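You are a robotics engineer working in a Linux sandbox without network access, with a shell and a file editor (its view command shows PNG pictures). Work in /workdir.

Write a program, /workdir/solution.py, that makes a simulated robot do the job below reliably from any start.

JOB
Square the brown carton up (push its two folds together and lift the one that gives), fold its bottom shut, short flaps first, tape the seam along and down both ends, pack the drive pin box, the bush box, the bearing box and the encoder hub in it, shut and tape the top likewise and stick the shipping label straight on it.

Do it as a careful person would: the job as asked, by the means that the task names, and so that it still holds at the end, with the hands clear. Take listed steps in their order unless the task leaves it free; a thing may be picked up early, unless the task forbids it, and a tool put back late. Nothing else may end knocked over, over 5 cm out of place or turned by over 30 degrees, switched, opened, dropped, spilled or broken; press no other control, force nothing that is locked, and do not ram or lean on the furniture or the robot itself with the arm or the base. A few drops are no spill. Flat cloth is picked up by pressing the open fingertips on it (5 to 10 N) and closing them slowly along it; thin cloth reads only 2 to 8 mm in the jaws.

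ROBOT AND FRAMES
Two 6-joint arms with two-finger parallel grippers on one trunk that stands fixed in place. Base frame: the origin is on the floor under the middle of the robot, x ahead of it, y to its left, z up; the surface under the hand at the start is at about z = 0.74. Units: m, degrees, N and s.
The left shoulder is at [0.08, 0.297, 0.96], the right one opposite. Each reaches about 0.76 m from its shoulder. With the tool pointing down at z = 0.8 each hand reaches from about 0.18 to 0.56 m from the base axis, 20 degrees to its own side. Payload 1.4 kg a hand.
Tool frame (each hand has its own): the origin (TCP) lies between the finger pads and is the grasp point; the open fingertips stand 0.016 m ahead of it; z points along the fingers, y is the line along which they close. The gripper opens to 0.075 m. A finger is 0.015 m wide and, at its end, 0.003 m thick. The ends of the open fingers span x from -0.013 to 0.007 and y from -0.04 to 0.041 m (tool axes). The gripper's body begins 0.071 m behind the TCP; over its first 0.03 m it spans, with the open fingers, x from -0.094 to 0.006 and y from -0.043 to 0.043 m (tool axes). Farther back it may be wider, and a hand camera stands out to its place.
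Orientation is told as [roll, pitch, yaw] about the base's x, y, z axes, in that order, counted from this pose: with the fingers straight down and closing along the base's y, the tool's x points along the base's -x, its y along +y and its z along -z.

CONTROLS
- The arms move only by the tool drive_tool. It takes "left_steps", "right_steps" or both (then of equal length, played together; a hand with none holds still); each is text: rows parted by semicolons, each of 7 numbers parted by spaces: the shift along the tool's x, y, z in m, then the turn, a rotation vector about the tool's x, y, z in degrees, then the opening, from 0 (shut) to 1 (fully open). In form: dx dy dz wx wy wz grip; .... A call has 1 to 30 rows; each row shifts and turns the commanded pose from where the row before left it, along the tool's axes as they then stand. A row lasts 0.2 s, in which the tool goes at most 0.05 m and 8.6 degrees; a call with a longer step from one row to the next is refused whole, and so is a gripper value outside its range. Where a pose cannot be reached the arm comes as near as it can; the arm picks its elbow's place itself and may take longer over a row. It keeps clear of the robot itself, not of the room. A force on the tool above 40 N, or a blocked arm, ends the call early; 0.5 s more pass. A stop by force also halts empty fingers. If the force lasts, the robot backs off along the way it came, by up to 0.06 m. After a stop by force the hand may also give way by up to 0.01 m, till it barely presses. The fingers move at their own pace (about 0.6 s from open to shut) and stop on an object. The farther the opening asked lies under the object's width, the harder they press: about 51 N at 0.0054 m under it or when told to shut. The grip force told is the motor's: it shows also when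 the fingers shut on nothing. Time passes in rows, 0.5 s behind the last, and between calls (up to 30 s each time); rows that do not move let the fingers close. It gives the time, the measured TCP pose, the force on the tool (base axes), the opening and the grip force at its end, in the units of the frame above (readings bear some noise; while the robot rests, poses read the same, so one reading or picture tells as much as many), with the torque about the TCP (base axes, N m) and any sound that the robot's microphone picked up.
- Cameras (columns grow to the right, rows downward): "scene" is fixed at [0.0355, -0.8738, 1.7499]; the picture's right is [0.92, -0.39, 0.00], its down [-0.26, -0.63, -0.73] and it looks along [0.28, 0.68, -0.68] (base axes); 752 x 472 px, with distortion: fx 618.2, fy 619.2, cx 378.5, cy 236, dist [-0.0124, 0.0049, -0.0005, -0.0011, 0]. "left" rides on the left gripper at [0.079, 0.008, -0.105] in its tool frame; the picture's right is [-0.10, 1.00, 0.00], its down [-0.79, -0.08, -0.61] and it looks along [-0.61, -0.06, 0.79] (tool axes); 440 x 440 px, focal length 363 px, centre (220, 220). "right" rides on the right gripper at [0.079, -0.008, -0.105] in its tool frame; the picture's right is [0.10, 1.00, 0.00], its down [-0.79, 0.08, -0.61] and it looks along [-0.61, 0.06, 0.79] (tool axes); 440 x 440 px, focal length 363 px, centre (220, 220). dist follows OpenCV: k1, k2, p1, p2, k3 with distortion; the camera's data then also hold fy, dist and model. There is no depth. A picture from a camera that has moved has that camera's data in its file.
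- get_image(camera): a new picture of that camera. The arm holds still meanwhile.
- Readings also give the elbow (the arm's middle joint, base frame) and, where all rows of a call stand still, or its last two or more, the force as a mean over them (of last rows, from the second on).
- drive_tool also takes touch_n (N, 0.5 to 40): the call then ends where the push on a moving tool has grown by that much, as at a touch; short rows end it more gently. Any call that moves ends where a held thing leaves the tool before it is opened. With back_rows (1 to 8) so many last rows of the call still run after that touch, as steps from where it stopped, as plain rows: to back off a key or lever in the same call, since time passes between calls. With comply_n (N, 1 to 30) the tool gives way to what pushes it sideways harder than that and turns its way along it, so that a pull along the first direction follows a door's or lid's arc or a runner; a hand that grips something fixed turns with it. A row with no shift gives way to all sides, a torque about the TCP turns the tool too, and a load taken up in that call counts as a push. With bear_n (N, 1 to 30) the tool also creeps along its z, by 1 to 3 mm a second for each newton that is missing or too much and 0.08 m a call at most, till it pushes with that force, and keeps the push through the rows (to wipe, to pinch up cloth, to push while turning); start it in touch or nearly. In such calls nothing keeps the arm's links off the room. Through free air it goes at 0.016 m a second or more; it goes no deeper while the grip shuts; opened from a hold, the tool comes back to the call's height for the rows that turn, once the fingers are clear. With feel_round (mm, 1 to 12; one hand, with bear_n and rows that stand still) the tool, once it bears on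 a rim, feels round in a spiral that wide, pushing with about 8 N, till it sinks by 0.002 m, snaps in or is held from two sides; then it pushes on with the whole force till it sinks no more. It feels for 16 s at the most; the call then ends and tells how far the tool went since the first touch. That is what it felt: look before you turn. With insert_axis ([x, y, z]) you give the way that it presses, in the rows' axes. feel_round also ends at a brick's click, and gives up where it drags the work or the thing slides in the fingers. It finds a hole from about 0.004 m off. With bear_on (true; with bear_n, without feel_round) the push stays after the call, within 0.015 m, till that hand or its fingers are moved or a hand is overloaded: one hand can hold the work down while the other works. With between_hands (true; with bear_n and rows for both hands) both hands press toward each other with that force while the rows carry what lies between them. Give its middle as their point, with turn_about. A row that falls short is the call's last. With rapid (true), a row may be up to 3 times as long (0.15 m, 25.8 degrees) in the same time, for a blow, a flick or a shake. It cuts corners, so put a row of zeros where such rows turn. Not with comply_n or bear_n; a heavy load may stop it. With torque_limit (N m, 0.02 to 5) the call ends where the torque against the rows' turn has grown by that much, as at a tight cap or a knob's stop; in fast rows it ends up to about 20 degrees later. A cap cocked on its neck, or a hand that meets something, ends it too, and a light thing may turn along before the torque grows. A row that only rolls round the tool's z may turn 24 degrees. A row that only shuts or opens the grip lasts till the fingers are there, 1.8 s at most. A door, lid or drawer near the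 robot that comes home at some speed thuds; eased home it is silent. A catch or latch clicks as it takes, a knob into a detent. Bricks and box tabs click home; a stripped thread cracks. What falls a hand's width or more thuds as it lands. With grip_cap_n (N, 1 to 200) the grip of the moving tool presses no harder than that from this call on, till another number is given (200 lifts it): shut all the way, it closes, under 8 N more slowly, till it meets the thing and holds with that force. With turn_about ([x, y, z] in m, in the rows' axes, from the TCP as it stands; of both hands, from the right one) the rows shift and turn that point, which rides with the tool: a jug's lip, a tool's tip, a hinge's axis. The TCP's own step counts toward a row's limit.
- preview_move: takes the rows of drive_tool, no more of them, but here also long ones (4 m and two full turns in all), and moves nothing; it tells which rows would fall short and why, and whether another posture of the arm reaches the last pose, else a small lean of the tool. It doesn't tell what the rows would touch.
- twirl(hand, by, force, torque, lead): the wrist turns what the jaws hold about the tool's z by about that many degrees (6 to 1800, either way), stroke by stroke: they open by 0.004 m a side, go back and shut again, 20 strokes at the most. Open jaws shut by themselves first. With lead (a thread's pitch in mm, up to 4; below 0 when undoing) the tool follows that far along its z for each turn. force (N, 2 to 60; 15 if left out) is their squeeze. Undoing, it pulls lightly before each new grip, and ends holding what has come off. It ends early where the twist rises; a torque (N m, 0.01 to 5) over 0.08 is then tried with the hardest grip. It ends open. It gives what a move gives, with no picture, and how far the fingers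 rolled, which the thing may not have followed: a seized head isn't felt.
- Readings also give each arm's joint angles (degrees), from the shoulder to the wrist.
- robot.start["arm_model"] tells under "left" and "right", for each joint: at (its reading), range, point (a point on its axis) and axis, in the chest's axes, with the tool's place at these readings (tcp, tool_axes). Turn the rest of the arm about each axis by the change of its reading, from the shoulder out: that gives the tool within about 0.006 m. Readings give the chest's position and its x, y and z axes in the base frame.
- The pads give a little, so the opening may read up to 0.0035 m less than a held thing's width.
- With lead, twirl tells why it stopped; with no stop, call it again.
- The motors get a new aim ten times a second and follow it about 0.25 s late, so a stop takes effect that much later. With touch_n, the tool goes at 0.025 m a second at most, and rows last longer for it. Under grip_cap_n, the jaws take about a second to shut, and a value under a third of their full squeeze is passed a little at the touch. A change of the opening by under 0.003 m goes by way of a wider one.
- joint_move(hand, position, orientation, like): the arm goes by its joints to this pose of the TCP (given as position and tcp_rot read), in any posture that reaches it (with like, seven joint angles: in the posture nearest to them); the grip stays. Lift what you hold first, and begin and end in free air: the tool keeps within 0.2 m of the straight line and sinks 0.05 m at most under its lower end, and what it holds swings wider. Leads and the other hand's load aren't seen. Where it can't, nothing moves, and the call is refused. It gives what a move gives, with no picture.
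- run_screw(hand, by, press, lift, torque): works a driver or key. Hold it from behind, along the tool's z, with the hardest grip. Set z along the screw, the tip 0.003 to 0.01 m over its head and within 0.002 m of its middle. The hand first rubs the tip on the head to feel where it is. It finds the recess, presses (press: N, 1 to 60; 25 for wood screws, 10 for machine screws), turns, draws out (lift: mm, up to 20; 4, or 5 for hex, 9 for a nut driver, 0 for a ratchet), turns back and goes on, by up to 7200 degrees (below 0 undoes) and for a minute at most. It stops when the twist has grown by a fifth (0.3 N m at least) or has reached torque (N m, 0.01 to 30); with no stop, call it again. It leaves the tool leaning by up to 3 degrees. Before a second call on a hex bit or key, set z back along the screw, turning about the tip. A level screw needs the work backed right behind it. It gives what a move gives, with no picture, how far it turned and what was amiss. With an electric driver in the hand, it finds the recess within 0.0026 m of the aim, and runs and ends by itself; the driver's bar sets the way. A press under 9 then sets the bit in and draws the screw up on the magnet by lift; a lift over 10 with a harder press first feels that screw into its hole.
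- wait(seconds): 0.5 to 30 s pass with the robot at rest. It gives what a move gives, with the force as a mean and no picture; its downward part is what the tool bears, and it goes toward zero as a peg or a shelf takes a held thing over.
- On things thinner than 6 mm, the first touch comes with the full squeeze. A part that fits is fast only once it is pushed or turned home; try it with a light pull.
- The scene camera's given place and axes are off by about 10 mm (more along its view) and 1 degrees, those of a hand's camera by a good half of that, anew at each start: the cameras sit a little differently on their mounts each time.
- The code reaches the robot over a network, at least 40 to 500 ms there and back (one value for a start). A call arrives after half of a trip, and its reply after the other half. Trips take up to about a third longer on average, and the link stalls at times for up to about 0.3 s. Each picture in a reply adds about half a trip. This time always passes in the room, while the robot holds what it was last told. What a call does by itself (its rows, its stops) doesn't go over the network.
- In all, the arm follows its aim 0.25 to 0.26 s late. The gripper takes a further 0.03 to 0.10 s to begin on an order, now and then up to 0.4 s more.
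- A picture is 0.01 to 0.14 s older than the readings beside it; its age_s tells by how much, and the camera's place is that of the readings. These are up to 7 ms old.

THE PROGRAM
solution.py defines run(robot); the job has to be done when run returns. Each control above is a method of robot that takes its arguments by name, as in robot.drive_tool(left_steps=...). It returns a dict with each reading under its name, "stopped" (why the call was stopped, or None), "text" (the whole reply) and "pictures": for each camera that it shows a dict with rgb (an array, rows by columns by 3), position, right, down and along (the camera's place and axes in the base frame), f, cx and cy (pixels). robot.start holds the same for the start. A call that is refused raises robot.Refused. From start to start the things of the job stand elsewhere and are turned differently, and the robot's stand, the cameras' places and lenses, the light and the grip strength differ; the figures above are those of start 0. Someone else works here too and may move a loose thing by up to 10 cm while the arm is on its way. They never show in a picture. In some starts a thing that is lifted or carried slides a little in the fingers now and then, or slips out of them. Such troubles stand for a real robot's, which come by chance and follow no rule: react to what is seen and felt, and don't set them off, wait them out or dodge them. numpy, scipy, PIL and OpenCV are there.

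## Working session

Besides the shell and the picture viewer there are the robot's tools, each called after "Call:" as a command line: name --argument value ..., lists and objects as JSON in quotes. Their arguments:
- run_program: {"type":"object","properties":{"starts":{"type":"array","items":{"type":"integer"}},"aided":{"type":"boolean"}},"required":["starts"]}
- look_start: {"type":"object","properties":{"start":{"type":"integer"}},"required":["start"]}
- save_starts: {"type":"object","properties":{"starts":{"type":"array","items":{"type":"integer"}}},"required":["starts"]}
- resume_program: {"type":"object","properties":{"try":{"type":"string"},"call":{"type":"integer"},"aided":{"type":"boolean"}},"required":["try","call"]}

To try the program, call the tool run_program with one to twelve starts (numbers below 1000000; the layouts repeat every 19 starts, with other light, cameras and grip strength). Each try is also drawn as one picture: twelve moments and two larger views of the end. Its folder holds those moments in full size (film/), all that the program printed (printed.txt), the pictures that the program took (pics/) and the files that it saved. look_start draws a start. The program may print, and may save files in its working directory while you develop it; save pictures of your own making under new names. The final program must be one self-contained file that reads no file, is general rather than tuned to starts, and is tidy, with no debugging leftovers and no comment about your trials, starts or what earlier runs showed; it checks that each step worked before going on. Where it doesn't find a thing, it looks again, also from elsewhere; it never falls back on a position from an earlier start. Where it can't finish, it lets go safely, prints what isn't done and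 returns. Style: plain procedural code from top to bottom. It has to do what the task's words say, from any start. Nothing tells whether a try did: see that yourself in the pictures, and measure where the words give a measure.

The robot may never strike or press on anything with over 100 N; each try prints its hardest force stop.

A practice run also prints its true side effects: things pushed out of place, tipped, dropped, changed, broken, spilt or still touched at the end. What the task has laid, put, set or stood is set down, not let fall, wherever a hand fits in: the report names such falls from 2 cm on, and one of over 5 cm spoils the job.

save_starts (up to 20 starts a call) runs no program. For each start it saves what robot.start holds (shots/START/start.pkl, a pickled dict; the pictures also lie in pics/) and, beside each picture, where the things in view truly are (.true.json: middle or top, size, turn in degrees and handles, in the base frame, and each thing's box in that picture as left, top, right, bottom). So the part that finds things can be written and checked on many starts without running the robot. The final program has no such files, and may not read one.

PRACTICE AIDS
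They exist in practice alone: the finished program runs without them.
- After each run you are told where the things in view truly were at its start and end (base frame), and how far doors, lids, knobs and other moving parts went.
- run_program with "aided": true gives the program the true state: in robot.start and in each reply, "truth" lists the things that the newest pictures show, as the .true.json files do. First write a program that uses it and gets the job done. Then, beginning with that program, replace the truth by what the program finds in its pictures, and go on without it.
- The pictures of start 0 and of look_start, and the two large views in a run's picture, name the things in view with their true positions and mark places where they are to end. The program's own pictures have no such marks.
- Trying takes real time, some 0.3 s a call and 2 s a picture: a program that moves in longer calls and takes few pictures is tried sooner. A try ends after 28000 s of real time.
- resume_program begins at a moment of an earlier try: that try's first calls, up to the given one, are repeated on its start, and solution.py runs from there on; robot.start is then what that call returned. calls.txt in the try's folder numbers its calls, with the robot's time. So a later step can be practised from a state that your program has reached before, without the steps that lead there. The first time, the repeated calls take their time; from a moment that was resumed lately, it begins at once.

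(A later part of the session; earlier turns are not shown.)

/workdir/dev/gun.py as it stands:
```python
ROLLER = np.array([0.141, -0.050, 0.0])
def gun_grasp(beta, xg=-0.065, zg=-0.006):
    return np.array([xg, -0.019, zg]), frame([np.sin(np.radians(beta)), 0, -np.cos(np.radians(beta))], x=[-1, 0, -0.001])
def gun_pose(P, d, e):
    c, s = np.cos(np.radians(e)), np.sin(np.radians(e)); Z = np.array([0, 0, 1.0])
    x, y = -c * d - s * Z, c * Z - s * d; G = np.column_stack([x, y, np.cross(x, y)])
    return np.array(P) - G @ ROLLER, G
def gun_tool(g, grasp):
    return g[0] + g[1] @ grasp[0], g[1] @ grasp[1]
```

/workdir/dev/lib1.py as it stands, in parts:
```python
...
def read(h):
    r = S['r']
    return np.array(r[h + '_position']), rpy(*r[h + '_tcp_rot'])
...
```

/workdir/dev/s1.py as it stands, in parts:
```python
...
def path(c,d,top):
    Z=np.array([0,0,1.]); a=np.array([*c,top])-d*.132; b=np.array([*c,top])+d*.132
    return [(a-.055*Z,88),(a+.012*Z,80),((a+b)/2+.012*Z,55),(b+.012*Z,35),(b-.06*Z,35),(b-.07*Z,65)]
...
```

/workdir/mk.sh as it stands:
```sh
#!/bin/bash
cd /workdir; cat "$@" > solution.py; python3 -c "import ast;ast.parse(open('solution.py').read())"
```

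```bash
cd /workdir
cat > dev/a_arm.py <<'E'
import numpy as np
import cv2
from scipy.spatial.transform import Rotation

HANDS = ('left', 'right')
X, Y, Z = np.eye(3)
TABLE = 0.74
S = {}


class Failed(Exception):
    pass


# ---------------------------------------------------------------- geometry

def rx(a):
    c, s = np.cos(np.radians(a)), np.sin(np.radians(a))
    return np.array([[1, 0, 0], [0, c, -s], [0, s, c]])


def ry(a):
    c, s = np.cos(np.radians(a)), np.sin(np.radians(a))
    return np.array([[c, 0, s], [0, 1, 0], [-s, 0, c]])


def rz(a):
    c, s = np.cos(np.radians(a)), np.sin(np.radians(a))
    return np.array([[c, -s, 0], [s, c, 0], [0, 0, 1]])


def vec(*v):
    return np.array(v, float)


def norm(v):
    return float(np.linalg.norm(v))


def unit(v):
    return np.asarray(v, float) / norm(v)


def cross(a, b):
    return np.array([a[1] * b[2] - a[2] * b[1], a[2] * b[0] - a[0] * b[2], a[0] * b[1] - a[1] * b[0]])


def wrap(a, period=360):
    return (a + period / 2) % period - period / 2


def turn(v):
    """Rotation matrix of a rotation vector in degrees."""
    return cv2.Rodrigues(np.radians(np.asarray(v, float)))[0]


def turn_of(R):
    return Rotation.from_matrix(R).as_rotvec(degrees=True)


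def frame(z, x=None, y=None):
    z = unit(z)
    if x is None:
        x = cross(y, z)
    x = unit(x - z * np.dot(x, z))
    return np.column_stack([x, cross(z, x), z])


def rpy(roll, pitch, yaw):
    return rz(yaw) @ ry(pitch) @ rx(roll) @ np.diag([-1.0, 1, -1])


def between(a, b, t):
    return a[0] + (b[0] - a[0]) * t, a[1] @ turn(turn_of(a[1].T @ b[1]) * t)


# ---------------------------------------------------------------- arm model
# The left arm is worked out as the mirror image of the right one.

LIMITS = np.array([[-148, 173], [-88, 118], [25, 175], [-88, 88], [2, 178], [-118, 118]], float)
SIDE = {'left': np.diag([1.0, -1, 1]), 'right': np.eye(3)}
ROOT = vec(0.06, -0.3, 0.96)
FLANGE = np.array([[0, 0, 1.0], [0, 1, 0], [-1, 0, 0]])
# Calibration of the arms: zero errors of the joints, shift and tilt of each arm's foot.
ZERO = {'left': vec(-0.29, 0.25, -0.23, 1.69, -0.45, 0.4), 'right': vec(-0.11, 1.49, 0.31, 1.5, -0.07, -1.04)}
FOOT = {'left': (vec(0.0070, 0.0003, -0.0017), rx(-0.15) @ ry(-0.70)),
        'right': (vec(0.0087, 0.0014, -0.0016), rx(-0.23) @ ry(-2.04))}
FLEX = vec(0, 0.03, 0.02, 0.43, 0.58, 0.61)     # degrees per N m, beyond the motors
PLAY = vec(0, 0.09, 0, 0.12, 0.13, 0.18)        # degrees
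SOFT = vec(0.1, 0.1, 0.2, 4.6, 5.7, 5.7)        # degrees per N m, of the servos


def chain(q):
    """Tool pose, and origins and axes of the joints, of the right arm."""
    R1 = rz(q[0])
    p2 = ROOT + 0.02 * R1[:, 0]
    p3 = p2 + R1 @ ry(q[1])[:, 2] * 0.264
    p4 = p3 + R1 @ ry(q[1] + q[2] - 90) @ vec(0.245, 0, 0.06)
    R4 = R1 @ ry(q[1] + q[2] + q[3] - 90)
    p5 = p4 + 0.074 * R4[:, 0]
    R6 = R4 @ rz(90 - q[4]) @ rx(q[5])
    origins = np.array([ROOT, p2, p3, p4, p5, p5])
    axes = np.array([Z, R1[:, 1], R1[:, 1], R1[:, 1], -R4[:, 2], R6[:, 0]])
    return p5 + R6 @ vec(0.1663, 0, -0.044), R6 @ FLANGE, origins, axes


def solve(p, R):
    """Joint angles of the right arm for a tool pose, or None."""
    w = p - R @ vec(0.044, 0, 0.1663) - ROOT
    q1 = np.degrees(np.arctan2(w[1], w[0]))
    Q = rz(-q1) @ R @ FLANGE.T
    swing = np.degrees(np.arcsin(np.clip(Q[1, 0], -1, 1)))
    pitch = np.arctan2(-Q[2, 0], Q[0, 0])
    rest = rz(-swing) @ ry(-np.degrees(pitch)) @ Q
    r, z = np.hypot(w[0], w[1]) - 0.02 - 0.074 * np.cos(pitch), w[2] + 0.074 * np.sin(pitch)
    upper, fore = 0.264, np.hypot(0.245, 0.06)
    c = (r * r + z * z - upper ** 2 - fore ** 2) / (2 * upper * fore)
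    if abs(c) > 1:
        return None
    bend = np.arccos(c)
    q2 = np.degrees(np.arctan2(r, z) - np.arctan2(fore * np.sin(bend), upper + fore * c))
    q3 = np.degrees(bend + np.arctan2(0.06, 0.245))
    return vec(q1, q2, q3, np.degrees(pitch) - q2 - q3 + 90, 90 - swing,
               np.degrees(np.arctan2(rest[2, 1], rest[1, 1])))


def mirror(h, p, R):
    return SIDE[h] @ p, SIDE[h] @ R @ SIDE[h]


def fk(h, q):
    """True tool pose for true joint angles."""
    p, R = chain(q)[:2]
    shift, tilt = FOOT[h]
    return mirror(h, ROOT + shift + tilt @ (p - ROOT), tilt @ R)


def ik(h, p, R):
    p, R = mirror(h, p, R)
    shift, tilt = FOOT[h]
    return solve(ROOT + tilt.T @ (p - ROOT - shift), tilt.T @ R)


def margin(h, p, R):
    """Degrees that the joints keep from their limits at a pose."""
    q = ik(h, p, R)
    if q is None:
        return -99.0
    q = q - ZERO[h]
    return min((q - LIMITS[:, 0]).min(), (LIMITS[:, 1] - q).min())


def torques(h, q, force=None, at=None):
    """Joint torques from the arm's own weight, and from its load and an outer force at a tool point."""
    p, R, origins, axes = chain(q)

    def of(F, P):
        return (np.cross(P - origins, F) * axes).sum(1)

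    masses = ((1.24, origins[1:3].mean(0), 2), (0.85, origins[2:4].mean(0), 3),
              (0.46, origins[4] - 0.055 * axes[4], 4), (0.35, origins[4], 5), (0.6, p + R @ vec(-0.04, 0, -0.1), 6))
    own = sum(of(-9.81 * m * Z, c) * (np.arange(6) < n) for m, c, n in masses)
    weight, centre = S['load'][h]
    load = of(-weight * Z, p + R @ SIDE[h] @ centre)
    return own, load, 0 * load if force is None else of(SIDE[h] @ force, p + R @ SIDE[h] @ at)


def slack(h, torque):
    return ZERO[h] + FLEX * torque + PLAY * np.tanh(torque / 0.05)


def reading(h):
    return np.array(S['reply'][h + '_position'], float), rpy(*S['reply'][h + '_tcp_rot'])


def joints(h):
    q = solve(*mirror(h, *reading(h)))
    told = np.array(S['reply'][h + '_joint angles'])[[0, 1, 3, 4, 5, 6]]
    return told if q is None or np.abs(q - told).max() > 3 else q


def pose(h):
    """Where the tool truly is."""
    q = joints(h)
    own, load, _ = torques(h, q)
    sent = solve(*mirror(h, *S['sent'][h]))
    if sent is not None:
        give = (q - sent)[3:]
        bent = np.sign(give) * np.maximum(np.abs(give) - 0.5, 0) / SOFT[3:]
        load[3:] = np.where(np.abs(bent - load[3:]) < 0.2, load[3:], bent)
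    return fk(h, q + slack(h, own + load))


def point(h, at):
    p, R = pose(h)
    return p + R @ at


def order(h, p, R, push=None, at=None):
    """The command that brings the tool truly to a pose while its point 'at' pushes with a force."""
    q = ik(h, p, R)
    if q is None:
        raise Failed('a pose is out of reach of the %s arm' % h)
    own, load, outer = torques(h, q, None if push is None else -push, at)
    return mirror(h, *chain(q - slack(h, own + load + outer) - SOFT * (load + outer))[:2])


# ---------------------------------------------------------------- moving

def begin(robot):
    S.update(robot=robot, reply=robot.start, load={h: (0.0, 0 * Z) for h in HANDS})
    S['sent'] = {h: reading(h) for h in HANDS}
    S['goal'] = {h: pose(h) for h in HANDS}
    S['grip'] = {h: min(1.0, gap(h) / 0.075) for h in HANDS}


def gap(h):
    return S['reply'][h + '_finger_gap']


def resync(h):
    S['sent'][h] = reading(h)
    S['goal'][h] = pose(h)


def drive(paths, grips=None, step=0.04, swing=7.0, hold=0, **options):
    """Lead the hands through equally many waypoints (p, R) or (p, R, push, at). False if cut short."""
    grips = {h: (grips or {}).get(h, S['grip'][h]) for h in paths}
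    last = {h: S['sent'][h] for h in paths}
    rows = {h: [] for h in paths}
    for points in zip(*paths.values()):
        aim = {h: order(h, *w) for h, w in zip(paths, points)}
        n = int(max(max(norm(aim[h][0] - last[h][0]) / step, norm(turn_of(last[h][1].T @ aim[h][1])) / swing)
                    for h in paths)) + 1
        for h in paths:
            rows[h] += [between(last[h], aim[h], (i + 1) / n) for i in range(n)]
        last = aim
    for h in paths:
        rows[h] += [last[h]] * hold
    for first in range(0, len(rows[h]), 30):
        text = {}
        for h in paths:
            lines = []
            for p, R in rows[h][first:first + 30]:
                p0, R0 = S['sent'][h]
                lines.append('%.6f %.6f %.6f %.4f %.4f %.4f %.4f' % (*(R0.T @ (p - p0)), *turn_of(R0.T @ R), grips[h]))
                S['sent'][h] = p, R
            text[h + '_steps'] = '; '.join(lines)
            S['grip'][h] = grips[h]
        S['reply'] = S['robot'].drive_tool(**text, **options)
        if S['reply']['stopped'] or 'short' in S['reply']['text']:
            for h in paths:
                resync(h)
            return False
    for h in paths:
        S['goal'][h] = paths[h][-1][:2]
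    return True


def line(a, b, step=0.04, swing=10):
    n = int(max(norm(b[0] - a[0]) / step, norm(turn_of(a[1].T @ b[1])) / swing)) + 1
    return [between(a, b, (i + 1) / n) for i in range(n)]


def go(left=None, right=None, grips=None, **options):
    """Straight move of one or both hands."""
    aim = {h: w for h, w in zip(HANDS, (left, right)) if w is not None}
    return drive({h: [w] for h, w in aim.items()}, grips, **options)


def swing_to(aims, grips=None):
    """Move by the joints."""
    start = {h: ik(h, *S['goal'][h]) for h in aims}
    end = {h: ik(h, *aims[h]) for h in aims}
    if any(q is None for q in (*start.values(), *end.values())):
        raise Failed('a pose is out of reach')
    n = int(max(np.abs(end[h] - start[h]).max() for h in aims) / 5) + 1
    return drive({h: [fk(h, start[h] + (end[h] - start[h]) * (i + 1) / n) for i in range(n)] for h in aims},
                 grips, step=0.049, swing=8.5)


def grip(h, opening, **options):
    S['grip'][h] = opening
    S['reply'] = S['robot'].drive_tool(**{h + '_steps': '0 0 0 0 0 0 %.4f' % opening}, **options)


def pause(seconds=0.5):
    S['reply'] = S['robot'].wait(seconds=seconds)
E
cat > dev/dbg.py <<'E'
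import builtins, pickle, threading, os, time
np.set_printoptions(precision=3, suppress=True, linewidth=160)
LOG = open('log.txt', 'w')
def print(*a, **k):
    builtins.print(*a, **k, file=LOG, flush=True)
TR = {}
def tr(r=None):
    T = {t['name'].replace('brown carton ', ''): t for t in (r or S['reply']).get('truth') or []}
    TR.update(T); return T
def ang(tag='', r=None):
    T = tr(r)
    f = lambda n: '%.0f' % (T[n]['now'] + 0.0) if n in T else '?'
    s = 'wall %s bot[lrfb] %s top %s' % (f('left wall') if 'left wall' in T else f('right wall'), ','.join(f(w + ' bottom flap') for w in ('left', 'right', 'front', 'back')), ','.join(f(w + ' top flap') for w in ('left', 'right', 'front', 'back')))
    c = T.get('brown carton')
    print('   ', tag, s, '' if c is None else (c['centre'], c['yaw'], c['tilt']))
def snap(cam):
    r = S['robot'].get_image(camera=cam); tr(r); S['img'] = r
    return r['pictures'][cam]
def scene(tag=''):
    snap('scene'); ang(tag, S['img'])
def show(tag, hands=HANDS):
    r = S['reply']
    for h in hands:
        p, R = pose(h); c = S['goal'][h]
        print(tag, 't%.0f' % r['time_s'], h[0], p.round(3), 'e', np.round((p - c[0]) * 1000).astype(int), np.round(turn_of(R @ c[1].T)).astype(int), 'F', np.round(r[h + '_ft_force']).astype(int), 'g%.3f' % gap(h), np.round(joints(h)).astype(int))
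_drive = drive
def drive(paths, *a, **k):
    for h, ps in paths.items():
        m = [margin(h, *p[:2]) for p in ps]
        if min(m) < 3: print('MARGIN', h, ps[int(np.argmin(m))][0], ik(h, *ps[int(np.argmin(m))][:2]))
    ok = _drive(paths, *a, **k)
    ex = [l for l in S['reply']['text'].split('\n') if not l.startswith(('stops so far', 'left_', 'right_', 'chest', 'time_s', 'left joints', 'right joints'))]
    if ex: print('  >>', ex)
    return ok
WATCH = 900
def _dog():
    t0 = time.time()
    while time.time() - t0 < WATCH:
        threading.Event().wait(2)
    print('WATCHDOG'); os._exit(3)
threading.Thread(target=_dog, daemon=True).start()
E
cat > dev/e9.py <<'E'
def pick(h, p, R):
    swing_to({h: (p + 0.09 * Z, R)}, {h: 1.0}); drive({h: [(p + 0.02 * Z, R)]}); drive({h: [(p, R)]}, step=0.01); grip(h, 0); show('gripped', [h])
def hold_gun(grasp):
    S['load']['right'] = (3.9, grasp[1].T @ (vec(0.02, 0, 0) - grasp[0]))
def fetch_gun():
    g0 = (vec(0.394, -0.513, 0.769), rz(5)); a = gun_grasp(0, -0.06)
    p, R = gun_tool(g0, a); pick('right', p, R); hold_gun(a)
    go(right=(p + 0.04 * Z, R), step=0.015); scene(); print(TR['red tape gun'])
    g1 = (vec(0.36, -0.53, 0.769), rz(38))
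    p, R = gun_tool(g1, a); go(right=(p + 0.04 * Z, R)); go(right=(p + 0.004 * Z, R), step=0.01); S['load']['right'] = (0, Z); go(right=(p, R)); grip('right', 1)
    go(right=(p + 0.1 * Z, R)); tr(); t = TR['red tape gun']; print(t); g1 = (np.array(t['centre']), rz(t['yaw']))
    b = gun_grasp(20, -0.055); b = (b[0], b[1] @ rz(180))
    p, R = gun_tool(g1, b); pick('right', p, R); hold_gun(b); go(right=(p + 0.04 * Z, R), step=0.015); go(right=(p + 0.22 * Z, R))
    return b
def gshow(tag, b):
    p, R = pose('right'); G = R @ b[1].T; c = p - G @ b[0]; t = tr().get('red tape gun', {})
    print(tag, 't%.0f' % S['reply']['time_s'], 'roller', c + G @ ROLLER, 'e%.0f' % np.degrees(np.arctan2(-G[2, 0], G[2, 1])), 'F', np.round(S['reply']['right_ft_force']), 'truth-kin', (t.get('centre', c) - c) * 1000, t.get('tilt'), TR['brown carton']['centre'], TR['brown carton']['yaw'], [n for n in tr() if 'tape' in n and 'gun' not in n])
def run(robot):
    begin(robot); tr()
    go(left=(vec(0.30, 0.3, 0.96), rpy(0, 0, 0)))
    b = fetch_gun(); d = rz(100)[:, 0]; at = b[1].T @ (ROLLER - b[0])
    W = lambda P, e, F=None: (*gun_tool(gun_pose(P, d, e), b), F, at)
    P = vec(0.44, -0.385, 0.7655)
    swing_to({'right': W(P + 0.1 * Z, 50)[:2]}); gshow('above', b); scene()
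    go(right=W(P + 0.015 * Z, 50)); gshow('near', b)
    go(right=W(P, 50, -5 * Z), step=0.006); gshow('press', b); scene()
    for s in (0.02, 0.06, 0.12):
        go(right=W(P + s * d, 50, -5 * Z), step=0.008); gshow('roll%.2f' % s, b); scene()
    P = P + 0.12 * d
    go(right=W(P + 0.025 * Z + 0.02 * d, 50), step=0.008); gshow('lift', b); scene()
    for e in (80, 100, 115, 130, 145):
        go(right=W(P + 0.03 * Z + 0.03 * d, e), step=0.015, swing=4); gshow('e%d' % e, b); scene()
    go(right=W(P + 0.04 * Z + 0.07 * d, 145), step=0.008); gshow('pull', b); scene()
    go(right=W(P + 0.12 * Z + 0.09 * d, 100)); gshow('up', b); scene()
E
./mk.sh dev/a_arm.py dev/dbg.py dev/gun.py dev/e9.py
```

```text
(no output)
```

Call:
run_program --starts '[16]' --aided true

```text
start 16: the program ran to its end; ended at 67 s after 47 calls; force stops 0; side effects: spares gun is still touched; picture: runs/016_start16/film.png
truly, at the start (base frame, m): brown carton middle [0.375, -0.115, 0.742], turned -90.0 degrees; drive pin box middle [0.316, 0.285, 0.755], turned 128.0 degrees; brown carton inside top [0.33, -0.115, 0.828], turned -90.0 degrees; bush box middle [0.241, 0.154, 0.755], turned -159.0 degrees; bearing box middle [0.274, 0.041, 0.75], turned -92.0 degrees; encoder hub middle [0.36, 0.08, 0.753], turned -90.0 degrees; shipping label middle [0.49, 0.13, 0.815], turned -90.0 degrees; brown carton front bottom flap middle [0.281, -0.115, 0.742], turned to 0.0 degrees (shut 90.0, open 0.0); brown carton left bottom flap middle [0.285, -0.08, 0.749], turned to 0.0 degrees (shut 90.0, open 0.0); brown carton left wall middle [0.375, -0.08, 0.749], turned to 2.0 degrees (shut 90.0, open 0.0); brown carton back bottom flap middle [0.281, -0.285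, 0.752], turned to 0.0 degrees (shut 90.0, open 0.0); brown carton back wall middle [0.375, -0.285, 0.752], turned to 178.0 degrees (shut 90.0, open 0.0); brown carton left top flap middle [0.465, -0.08, 0.749], turned to 0.0 degrees (shut 90.0, open 0.0); brown carton front top flap middle [0.469, -0.115, 0.742], turned to 0.0 degrees (shut 90.0, open 0.0); label feeder middle [0.516, 0.13, 0.777], turned -90.0 degrees; brown carton right bottom flap middle [0.285, -0.32, 0.745], turned to -0.0 degrees (shut 90.0, open 0.0)
truly, at the end (base frame, m): brown carton middle [0.375, -0.115, 0.742], turned -90.0 degrees; drive pin box middle [0.316, 0.285, 0.755], turned 128.0 degrees; brown carton inside top [0.33, -0.115, 0.828], turned -90.0 degrees; bush box middle [0.241, 0.154, 0.755], turned -159.0 degrees; bearing box middle [0.274, 0.041, 0.75], turned -92.0 degrees; encoder hub middle [0.36, 0.08, 0.753], turned -90.0 degrees; shipping label middle [0.49, 0.13, 0.815], turned -90.0 degrees; red tape gun middle [0.417, -0.246, 1.006], turned 94.0 degrees; brown carton back wall middle [0.375, -0.285, 0.752], turned to 178.0 degrees (shut 90.0, open 0.0); brown carton back top flap middle [0.469, -0.285, 0.751], turned to 0.4 degrees (shut 90.0, open 0.0); label feeder middle [0.516, 0.13, 0.777], turned -90.0 degrees; brown carton right top flap middle [0.465, -0.32, 0.745], turned to 0.0 degrees (shut 90.0, open 0.0); brown carton right wall middle [0.375, -0.32, 0.745], turned to 2.0 degrees (shut 90.0, open 0.0); brown carton back bottom flap middle [0.281, -0.285, 0.752], turned to 0.0 degrees (shut 90.0, open 0.0); brown carton front top flap middle [0.469, -0.115, 0.742], turned to 0.0 degrees (shut 90.0, open 0.0); brown carton left top flap middle [0.465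, -0.08, 0.749], turned to 0.0 degrees (shut 90.0, open 0.0)
truly, parts that move: brown carton front bottom flap turns from 90 (shut) to 0 (open) degrees: 0 at the start, 0 to 0 on the way, -0 at the end; brown carton left bottom flap turns from 90 (shut) to 0 (open) degrees: 0 at the start, 0 to 0 on the way, 0 at the end; brown carton left wall turns from 90 (shut) to 0 (open) degrees: 2 at the start, 2 to 2 on the way, 2 at the end; brown carton back bottom flap turns from 90 (shut) to 0 (open) degrees: 0 at the start, 0 to 0 on the way, 0 at the end; brown carton back wall turns from 90 (shut) to 0 (open) degrees: 178 at the start, 178 to 178 on the way, 178 at the end; brown carton left top flap turns from 90 (shut) to 0 (open) degrees: 0 at the start, 0 to 0 on the way, 0 at the end; brown carton front top flap turns from 90 (shut) to 0 (open) degrees: 0 at the start, 0 to 0 on the way, 0 at the end; brown carton right bottom flap turns from 90 (shut) to 0 (open) degrees: -0 at the start, -0 to -0 on the way, -0 at the end
```

```bash
cd /workdir; ./L | grep -v "^     wall"; CROP=340,130,600,390 ./M 5 0.8 '2,16p'
```

```text
gripped t9 r [ 0.334 -0.535  0.765] e [-2  2  2] [0 1 0] F [-1  0  4] g0.022 [-37  40 101  37  91 -41]
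{'name': 'red tape gun', 'centre': [0.396, -0.514, 0.803], 'size': [0.307, 0.125, 0.058], 'yaw': 4.0, 'tilt': 0, 'foot_top_z': [0.774, 0.832], 'handles': [[0.304, -0.539, 0.803]]}
{'name': 'red tape gun', 'centre': [0.362, -0.527, 0.769], 'size': [0.307, 0.125, 0.058], 'yaw': 37.0, 'tilt': 0, 'foot_top_z': [0.74, 0.798], 'handles': [[0.298, -0.597, 0.769]]}
gripped t29 r [ 0.327 -0.575  0.763] e [-3  0  0] [0 0 0] F [ 1 -1  2] g0.022 [-62  42 103  35  72  82]
above t40 roller [ 0.433 -0.381  0.856] e52 F [ 2.  0. -3.] truth-kin [ 0.489  0.386 -1.36 ] 88 [0.375, -0.115, 0.742] -90.0 []
near t42 roller [ 0.435 -0.385  0.774] e51 F [ 0.  0. -3.] truth-kin [ 0.828 -0.613 -1.568] 88 [0.375, -0.115, 0.742] -90.0 []
press t44 roller [ 0.438 -0.384  0.763] e50 F [-1. -1.  2.] truth-kin [-0.153 -0.655 -2.181] 89 [0.375, -0.115, 0.746] -90.0 []
roll0.02 t45 roller [ 0.437 -0.364  0.764] e50 F [-0. -0. -1.] truth-kin [ 0.448 -0.977 -2.42 ] 89 [0.375, -0.115, 0.746] -90.0 []
roll0.06 t48 roller [ 0.433 -0.327  0.766] e50 F [-1. -2.  0.] truth-kin [ 0.038 -1.104 -2.411] 90 [0.375, -0.115, 0.746] -90.0 []
roll0.12 t50 roller [ 0.423 -0.267  0.768] e50 F [-1. -3.  1.] truth-kin [ 0.074 -1.236 -2.367] 90 [0.375, -0.115, 0.746] -90.0 []
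lift t52 roller [ 0.418 -0.241  0.788] e51 F [ 2. -0. -6.] truth-kin [ 1.308 -0.839 -3.246] 90 [0.375, -0.115, 0.742] -90.0 []
e80 t55 roller [ 0.42  -0.245  0.798] e79 F [ 0.  1. -6.] truth-kin [ 0.002  1.249 -2.333] 90 [0.375, -0.115, 0.742] -90.0 []
e100 t57 roller [ 0.408 -0.243  0.789] e99 F [-3.  0. -5.] truth-kin [-0.341  1.168 -1.146] 88 [0.375, -0.115, 0.742] -90.0 []
e115 t58 roller [ 0.409 -0.242  0.789] e115 F [-2.  1. -3.] truth-kin [ 0.014  5.286 -6.106] 89 [0.375, -0.115, 0.742] -90.0 []
e130 t60 roller [ 0.412 -0.24   0.789] e130 F [-2.  2. -3.] truth-kin [ 1.356  6.604 -4.828] 89 [0.375, -0.115, 0.742] -90.0 []
e145 t62 roller [ 0.413 -0.238  0.794] e145 F [-1.  1. -1.] truth-kin [ 1.052  6.744 -2.36 ] 90 [0.375, -0.115, 0.746] -90.0 []
pull t64 roller [ 0.399 -0.196  0.804] e145 F [ 1. -2. -6.] truth-kin [ 0.234  6.369 -3.858] 90 [0.375, -0.115, 0.742] -90.0 []
up t66 roller [ 0.411 -0.166  0.893] e101 F [ 0.  0. -6.] truth-kin [ 0.112  3.254 -8.956] 93 [0.375, -0.115, 0.742] -90.0 []
```

View /workdir/v/a.png

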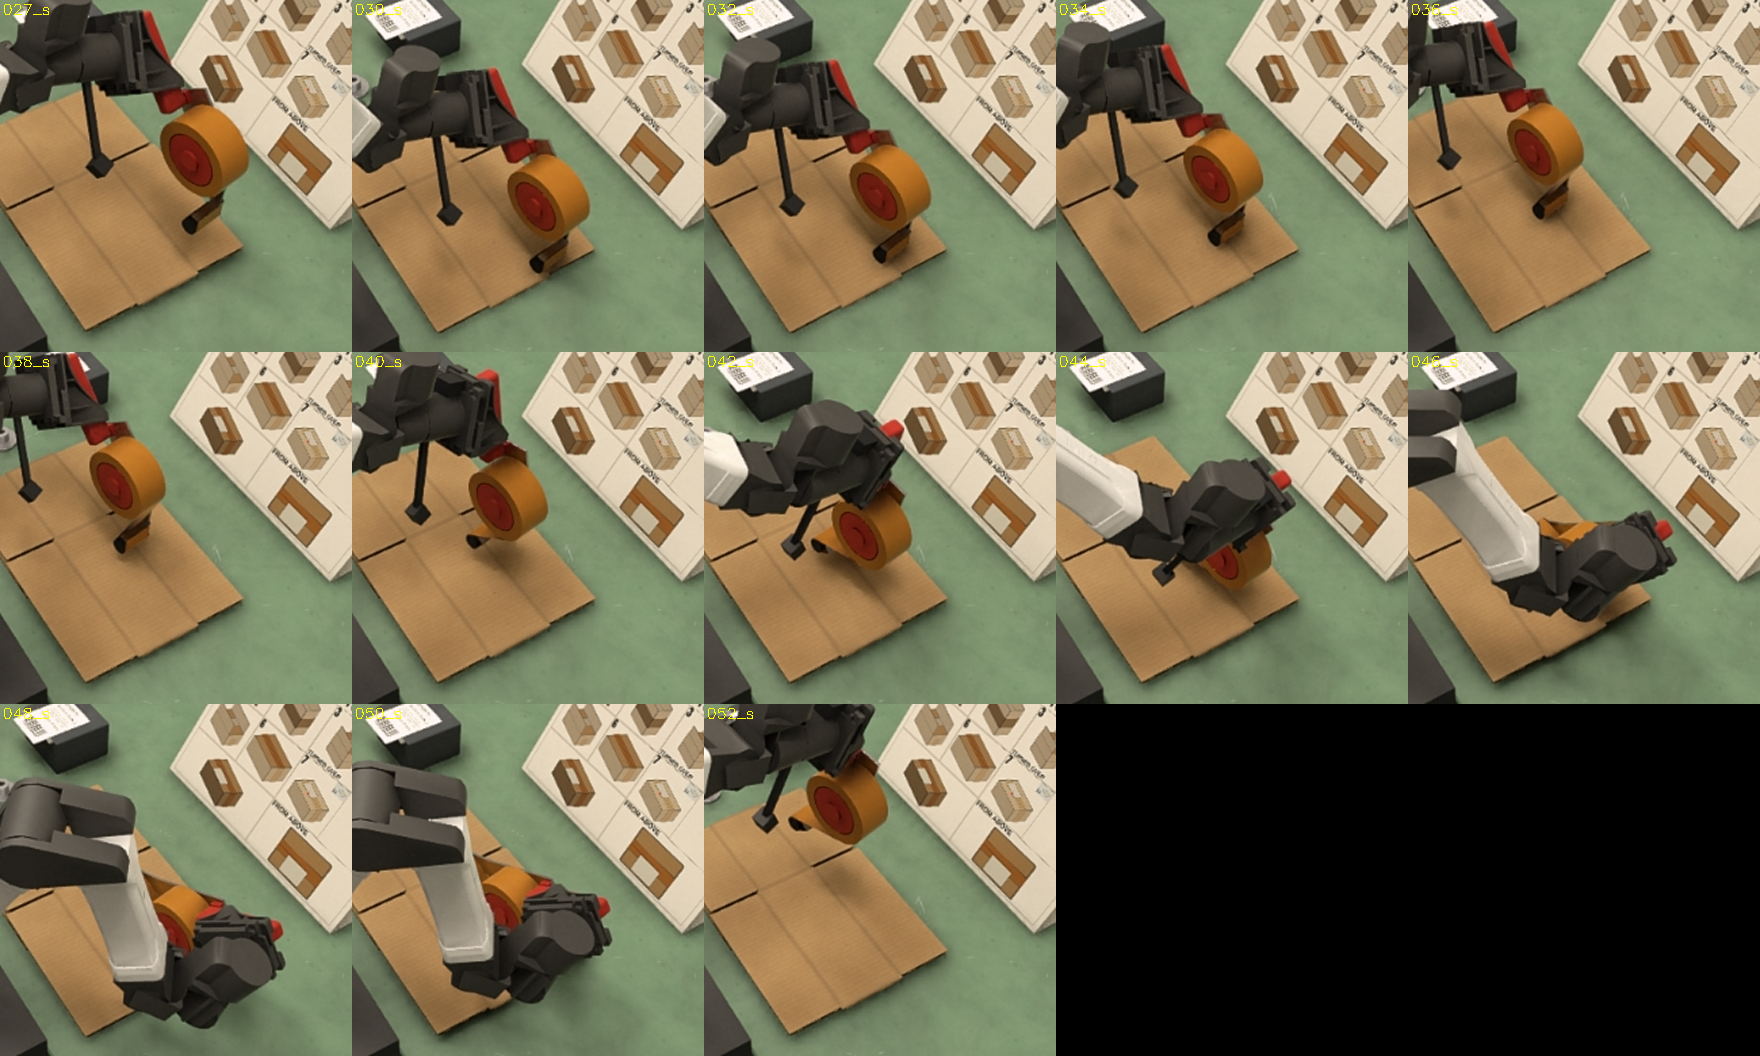

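```bash
cd /workdir; cat >> dev/dbg.py <<'E'
import glob
class Counter:
    def __init__(s, robot, n=0): s.r = robot; s.n = n; s.start = robot.start; s.Refused = robot.Refused
    def __getattr__(s, k):
        f = getattr(s.r, k)
        def g(*a, **kw):
            s.n += 1; return f(*a, **kw)
        return g
def checkpoint(name):
    pause(0.5)
    d = {k: v for k, v in S.items() if k not in ('robot', 'reply', 'img')}
    pickle.dump(dict(S=d, TR=TR, n=S['robot'].n, t=S['reply']['time_s'], p=S['reply']['right_position'], name=name), open('ck_%s.pkl' % name, 'wb')); print('CHECKPOINT', name, 'call', S['robot'].n, 't', S['reply']['time_s'])
def dev_begin(robot):
    begin(Counter(robot)); tr()
    if robot.start['time_s'] > 0.01:
        best = None
        for f in glob.glob('../*/ck_*.pkl'):
            d = pickle.load(open(f, 'rb')); e = abs(d['t'] - robot.start['time_s']) + 100 * norm(np.subtract(d['p'], robot.start['right_position']))
            if best is None or (round(e, 2), -os.path.getmtime(f)) < best[0]: best = ((round(e, 2), -os.path.getmtime(f)), d, f)
        d = best[1]; S.update(d['S']); TR.update(d['TR']); S['robot'].n = d['n']; print('RESUME', best[2], best[0][0], robot.start['time_s']); return d['name']
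E
python3 - <<'P'
s=open('/workdir/dev/e9.py').read()
s=s[:s.index('def run')]+'''def run(robot):
    if not dev_begin(robot):
        go(left=(vec(0.30, 0.3, 0.96), rpy(0, 0, 0)))
        S['b'] = fetch_gun(); swing_to({'right': gun_tool(gun_pose(vec(0.42, -0.385, 0.87), rz(100)[:, 0], 70), S['b'])}); checkpoint('gun')
    b = S['b']; d = rz(100)[:, 0]; at = b[1].T @ (ROLLER - b[0])
    W = lambda P, e, F=None: (*gun_tool(gun_pose(P, d, e), b), F, at)
    for P, e, f in ((vec(0.44, -0.53, 0.752), 90, 12), (vec(0.40, -0.26, 0.766), 60, 12), (vec(0.42, -0.22, 0.766), 115, 10)):
        go(right=W(P + 0.06 * Z, e)); go(right=W(P + 0.012 * Z, e)); gshow('near', b)
        go(right=W(P, e, -f * Z), step=0.006); pause(2); gshow('press', b); scene()
        go(right=W(P + 0.06 * d, e, -f * Z), step=0.005); gshow('roll', b); scene()
        go(right=W(P + 0.07 * d + 0.04 * Z, 60), step=0.008); gshow('lift', b); scene()
'''
open('/workdir/dev/e9.py','w').write(s)
P
./mk.sh dev/a_arm.py dev/dbg.py dev/gun.py dev/e9.py
```

```text
(no output)
```

Call:
run_program --starts '[16]' --aided true

```text
start 16: the program ran to its end; ended at 88 s after 48 calls; force stops 0; side effects: spares gun is still touched; picture: runs/017_start16/film.png
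truly, at the start (base frame, m): brown carton middle [0.375, -0.115, 0.742], turned -90.0 degrees; drive pin box middle [0.316, 0.285, 0.755], turned 128.0 degrees; brown carton inside top [0.33, -0.115, 0.828], turned -90.0 degrees; bush box middle [0.241, 0.154, 0.755], turned -159.0 degrees; bearing box middle [0.274, 0.041, 0.75], turned -92.0 degrees; encoder hub middle [0.36, 0.08, 0.753], turned -90.0 degrees; shipping label middle [0.49, 0.13, 0.815], turned -90.0 degrees; brown carton front bottom flap middle [0.281, -0.115, 0.742], turned to 0.0 degrees (shut 90.0, open 0.0); brown carton left bottom flap middle [0.285, -0.08, 0.749], turned to 0.0 degrees (shut 90.0, open 0.0); brown carton left wall middle [0.375, -0.08, 0.749], turned to 2.0 degrees (shut 90.0, open 0.0); brown carton back bottom flap middle [0.281, -0.285, 0.752], turned to 0.0 degrees (shut 90.0, open 0.0); brown carton back wall middle [0.375, -0.285, 0.752], turned to 178.0 degrees (shut 90.0, open 0.0); brown carton left top flap middle [0.465, -0.08, 0.749], turned to 0.0 degrees (shut 90.0, open 0.0); brown carton front top flap middle [0.469, -0.115, 0.742], turned to 0.0 degrees (shut 90.0, open 0.0); label feeder middle [0.516, 0.13, 0.777], turned -90.0 degrees; brown carton right bottom flap middle [0.285, -0.32, 0.745], turned to -0.0 degrees (shut 90.0, open 0.0)
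truly, at the end (base frame, m): brown carton middle [0.375, -0.115, 0.742], turned -90.0 degrees; drive pin box middle [0.316, 0.285, 0.755], turned 128.0 degrees; brown carton inside top [0.33, -0.115, 0.828], turned -90.0 degrees; bush box middle [0.241, 0.154, 0.755], turned -159.0 degrees; bearing box middle [0.274, 0.041, 0.75], turned -92.0 degrees; encoder hub middle [0.36, 0.08, 0.753], turned -90.0 degrees; shipping label middle [0.49, 0.13, 0.815], turned -90.0 degrees; red tape gun middle [0.405, -0.124, 0.95], turned -80.0 degrees; brown carton left wall middle [0.375, -0.08, 0.749], turned to 2.0 degrees (shut 90.0, open 0.0); brown carton left top flap middle [0.465, -0.08, 0.749], turned to 0.0 degrees (shut 90.0, open 0.0); brown carton front top flap middle [0.469, -0.115, 0.742], turned to 0.1 degrees (shut 90.0, open 0.0); brown carton left bottom flap middle [0.285, -0.08, 0.749], turned to 0.0 degrees (shut 90.0, open 0.0); brown carton front bottom flap middle [0.281, -0.115, 0.742], turned to -0.0 degrees (shut 90.0, open 0.0); brown carton back wall middle [0.375, -0.285, 0.752], turned to 178.0 degrees (shut 90.0, open 0.0); brown carton back top flap middle [0.469, -0.285, 0.751], turned to 0.3 degrees (shut 90.0, open 0.0); label feeder middle [0.516, 0.13, 0.777], turned -90.0 degrees
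truly, parts that move: brown carton front bottom flap turns from 90 (shut) to 0 (open) degrees: 0 at the start, 0 to 0 on the way, -0 at the end; brown carton left bottom flap turns from 90 (shut) to 0 (open) degrees: 0 at the start, 0 to 0 on the way, 0 at the end; brown carton left wall turns from 90 (shut) to 0 (open) degrees: 2 at the start, 2 to 2 on the way, 2 at the end; brown carton back bottom flap turns from 90 (shut) to 0 (open) degrees: 0 at the start, 0 to 0 on the way, 0 at the end; brown carton back wall turns from 90 (shut) to 0 (open) degrees: 178 at the start, 178 to 178 on the way, 178 at the end; brown carton left top flap turns from 90 (shut) to 0 (open) degrees: 0 at the start, 0 to 0 on the way, 0 at the end; brown carton front top flap turns from 90 (shut) to 0 (open) degrees: 0 at the start, 0 to 0.1 on the way, 0.1 at the end; brown carton right bottom flap turns from 90 (shut) to 0 (open) degrees: -0 at the start, -0 to -0 on the way, -0 at the end
```

```bash
cd /workdir; ./L | grep -v "^     wall" | tail -n +5; CROP=340,150,620,430 ./M 5 0.8 '2,11p'; grep -n "" runs/017_start16/calls.txt | sed -n '22,27p' | cut -c1-100
```

```text
CHECKPOINT gun call 21 t 38.0
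near t41 roller [ 0.432 -0.52   0.763] e92 F [-1.  1. -3.] truth-kin [ 3.442  0.327 -2.194] 91 [0.375, -0.115, 0.742] -90.0 []
press t46 roller [ 0.439 -0.527  0.754] e91 F [-1.  2. 11.] truth-kin [ 1.435  2.    -0.864] 90 [0.375, -0.115, 0.742] -90.0 []
roll t50 roller [ 0.437 -0.512  0.754] e83 F [ 0. -3.  9.] truth-kin [ 0.862  2.1   -1.333] 91 [0.375, -0.115, 0.742] -90.0 []
lift t54 roller [ 0.424 -0.455  0.788] e62 F [ 2. -2. -3.] truth-kin [ 1.622 -0.696 -3.596] 90 [0.375, -0.115, 0.742] -90.0 []
near t57 roller [ 0.39  -0.27   0.773] e59 F [ 0.  0. -2.] truth-kin [ 3.04   1.624 -3.517] 88 [0.375, -0.115, 0.742] -90.0 []
press t62 roller [ 0.401 -0.263  0.768] e60 F [-2.  0. 11.] truth-kin [ 0.684  0.583 -2.737] 90 [0.375, -0.115, 0.746] -90.0 []
roll t66 roller [ 0.39  -0.211  0.769] e58 F [ 0. -1.  8.] truth-kin [ 1.62  -1.505 -3.341] 89 [0.375, -0.115, 0.742] -90.0 []
lift t69 roller [ 0.389 -0.185  0.804] e61 F [ 1.  0. -6.] truth-kin [ 1.954 -0.721 -3.692] 90 [0.375, -0.115, 0.742] -90.0 []
near t72 roller [ 0.409 -0.219  0.774] e116 F [-0.  0. -3.] truth-kin [ 2.319  1.467 -1.905] 88 [0.375, -0.115, 0.742] -90.0 []
press t77 roller [ 0.419 -0.22   0.767] e115 F [-2. -0.  8.] truth-kin [ 1.01   1.24  -1.423] 90 [0.375, -0.115, 0.742] -90.0 []
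roll t81 roller [ 0.418 -0.17   0.767] e114 F [ 1. -3.  8.] truth-kin [ 1.903  1.231 -1.227] 91 [0.375, -0.115, 0.742] -90.0 []
lift t88 roller [ 0.408 -0.145  0.805] e61 F [-1. -2. -4.] truth-kin [ 2.047 -0.577 -3.206] 90 [0.375, -0.115, 0.742] -90.0 []
22:22 39.9 s drive_tool
23:23 41.0 s drive_tool
24:24 43.5 s drive_tool
25:25 46.1 s wait
26:26 46.3 s get_image
27:27 49.7 s drive_tool
```

View /workdir/v/a.png

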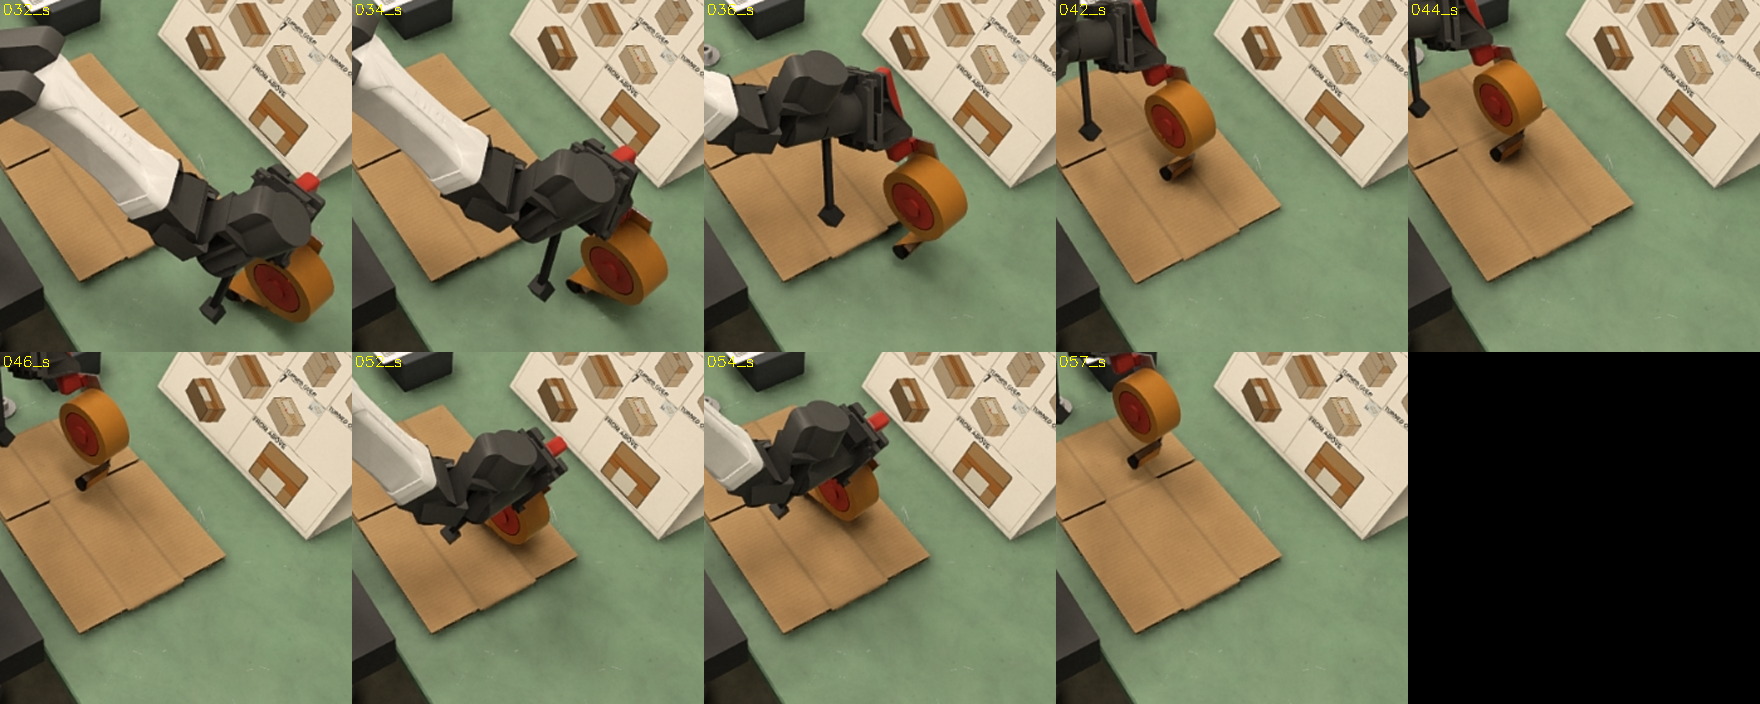

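```bash
cd /workdir; python3 - <<'P'
s=open('/workdir/dev/e9.py').read()
s=s[:s.index("    for P, e, f in")]+'''    swing_to({'right': W(vec(0.44, -0.12, 0.86), 80)[:2]})
    d = rz(172)[:, 0]
    for P, e, f in ((vec(0.415, -0.085, 0.763), 88, 10), (vec(0.39, -0.08, 0.763), 70, 10)):
        swing_to({'right': W(P + 0.06 * Z, e)[:2]}); go(right=W(P + 0.012 * Z, e)); gshow('near', b)
        go(right=W(P, e, -f * Z), step=0.006); pause(1); gshow('press', b); scene()
        go(right=W(P + 0.08 * d, e, -f * Z + 2 * d), step=0.005); gshow('roll', b); scene()
        go(right=W(P + 0.08 * d + 0.04 * Z, e), step=0.008); gshow('lift', b); scene()
'''
open('/workdir/dev/e9.py','w').write(s)
P
./mk.sh dev/a_arm.py dev/dbg.py dev/gun.py dev/e9.py; timeout 20 python3 - <<'P'
exec(open('dev/a_arm.py').read()); exec(open('dev/gun.py').read())
b = gun_grasp(20, -0.055); b = (b[0], b[1] @ rz(180))
for P,e in ((vec(0.415, -0.085, 0.763), 88), (vec(0.335, -0.074, 0.763), 88),(vec(0.39, -0.08, 0.763), 70),(vec(0.31, -0.07, 0.763), 70)):
    t=gun_tool(gun_pose(P,rz(172)[:,0],e),b); print(ik('right',*t).round())
P
```

```text
[ 12.  14. 117.   6.  28. -43.]
[ 18.  -2. 136.  -4.  32. -35.]
[ 22.  -9. 146. -17.  40. -43.]
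[ 34. -28. 159. -16.  51. -35.]
```

Call:
resume_program --try "017_start16" --call 21 --aided true

```text
start 16: the program ran to its end; ended at 74 s after 19 calls; force stops 0; side effects: spares gun is still touched; picture: runs/018_start16/film.png
truly, at the start (base frame, m): brown carton middle [0.375, -0.115, 0.742], turned -90.0 degrees; drive pin box middle [0.316, 0.285, 0.755], turned 128.0 degrees; brown carton inside top [0.33, -0.115, 0.828], turned -90.0 degrees; bush box middle [0.241, 0.154, 0.755], turned -159.0 degrees; bearing box middle [0.274, 0.041, 0.75], turned -92.0 degrees; encoder hub middle [0.36, 0.08, 0.753], turned -90.0 degrees; shipping label middle [0.49, 0.13, 0.815], turned -90.0 degrees; brown carton front bottom flap middle [0.281, -0.115, 0.742], turned to 0.0 degrees (shut 90.0, open 0.0); brown carton left bottom flap middle [0.285, -0.08, 0.749], turned to 0.0 degrees (shut 90.0, open 0.0); brown carton left wall middle [0.375, -0.08, 0.749], turned to 2.0 degrees (shut 90.0, open 0.0); brown carton back bottom flap middle [0.281, -0.285, 0.752], turned to 0.0 degrees (shut 90.0, open 0.0); brown carton back wall middle [0.375, -0.285, 0.752], turned to 178.0 degrees (shut 90.0, open 0.0); brown carton left top flap middle [0.465, -0.08, 0.749], turned to 0.0 degrees (shut 90.0, open 0.0); brown carton front top flap middle [0.469, -0.115, 0.742], turned to 0.0 degrees (shut 90.0, open 0.0); label feeder middle [0.516, 0.13, 0.777], turned -90.0 degrees; brown carton right bottom flap middle [0.285, -0.32, 0.745], turned to -0.0 degrees (shut 90.0, open 0.0)
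truly, at the end (base frame, m): brown carton middle [0.375, -0.115, 0.742], turned -90.0 degrees; drive pin box middle [0.316, 0.285, 0.755], turned 128.0 degrees; brown carton inside top [0.33, -0.115, 0.828], turned -90.0 degrees; bush box middle [0.241, 0.154, 0.755], turned -159.0 degrees; bearing box middle [0.274, 0.041, 0.75], turned -92.0 degrees; encoder hub middle [0.36, 0.08, 0.753], turned -90.0 degrees; shipping label middle [0.49, 0.13, 0.815], turned -90.0 degrees; red tape gun middle [0.308, -0.065, 0.948], turned -4.0 degrees; brown carton left bottom flap middle [0.285, -0.08, 0.748], turned to 0.3 degrees (shut 90.0, open 0.0); brown carton front bottom flap middle [0.281, -0.115, 0.742], turned to 0.0 degrees (shut 90.0, open 0.0); brown carton left wall middle [0.375, -0.08, 0.749], turned to 2.0 degrees (shut 90.0, open 0.0); brown carton left top flap middle [0.465, -0.08, 0.749], turned to 0.0 degrees (shut 90.0, open 0.0); brown carton front top flap middle [0.469, -0.115, 0.742], turned to 0.1 degrees (shut 90.0, open 0.0); label feeder middle [0.516, 0.13, 0.777], turned -90.0 degrees; brown carton back bottom flap middle [0.281, -0.285, 0.752], turned to 0.0 degrees (shut 90.0, open 0.0); brown carton back wall middle [0.375, -0.285, 0.752], turned to 178.0 degrees (shut 90.0, open 0.0)
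truly, parts that move: brown carton front bottom flap turns from 90 (shut) to 0 (open) degrees: 0 at the start, 0 to 0.1 on the way, 0 at the end; brown carton left bottom flap turns from 90 (shut) to 0 (open) degrees: 0 at the start, 0 to 0.3 on the way, 0.3 at the end; brown carton left wall turns from 90 (shut) to 0 (open) degrees: 2 at the start, 2 to 2 on the way, 2 at the end; brown carton back bottom flap turns from 90 (shut) to 0 (open) degrees: 0 at the start, 0 to 0 on the way, 0 at the end; brown carton back wall turns from 90 (shut) to 0 (open) degrees: 178 at the start, 178 to 178 on the way, 178 at the end; brown carton left top flap turns from 90 (shut) to 0 (open) degrees: 0 at the start, 0 to 0 on the way, 0 at the end; brown carton front top flap turns from 90 (shut) to 0 (open) degrees: 0 at the start, 0 to 0.1 on the way, 0.1 at the end; brown carton right bottom flap turns from 90 (shut) to 0 (open) degrees: -0 at the start, -0 to -0 on the way, -0 at the end
```

```bash
cd /workdir; ./L | grep -v "^     wall" ; CROP=280,100,540,360 ./M 3 1 '1,6p'
```

```text
RESUME ../017_start16/ck_gun.pkl 0.03 38.0
near t46 roller [ 0.403 -0.089  0.773] e90 F [ 1.  1. -3.] truth-kin [-1.634  5.206 -3.125] 91 [0.375, -0.115, 0.742] -90.0 []
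press t50 roller [ 0.411 -0.086  0.765] e89 F [-3. -1.  9.] truth-kin [-0.205  4.683 -0.949] 91 [0.375, -0.115, 0.742] -90.0 []
roll t55 roller [ 0.312 -0.067  0.765] e92 F [ 2. -0. 10.] truth-kin [-0.14   2.077 -2.849] 92 [0.375, -0.115, 0.742] -90.0 []
lift t58 roller [ 0.337 -0.076  0.801] e88 F [ 0.  0. -5.] truth-kin [-0.665  2.751 -4.452] 91 [0.375, -0.115, 0.742] -90.0 []
near t61 roller [ 0.374 -0.083  0.768] e73 F [-0.  0. -3.] truth-kin [ 0.691  2.373 -2.871] 90 [0.375, -0.115, 0.742] -90.0 []
press t65 roller [ 0.391 -0.078  0.766] e70 F [-2.  0. 10.] truth-kin [ 0.526  3.066 -2.412] 92 [0.375, -0.115, 0.742] -90.0 []
roll t70 roller [ 0.31  -0.063  0.766] e69 F [1. 0. 8.] truth-kin [ 0.938  1.566 -3.989] 92 [0.375, -0.115, 0.742] -90.0 []
lift t74 roller [ 0.306 -0.068  0.802] e71 F [ 1.  0. -5.] truth-kin [ 1.011  3.124 -4.422] 91 [0.375, -0.115, 0.742] -90.0 []
```

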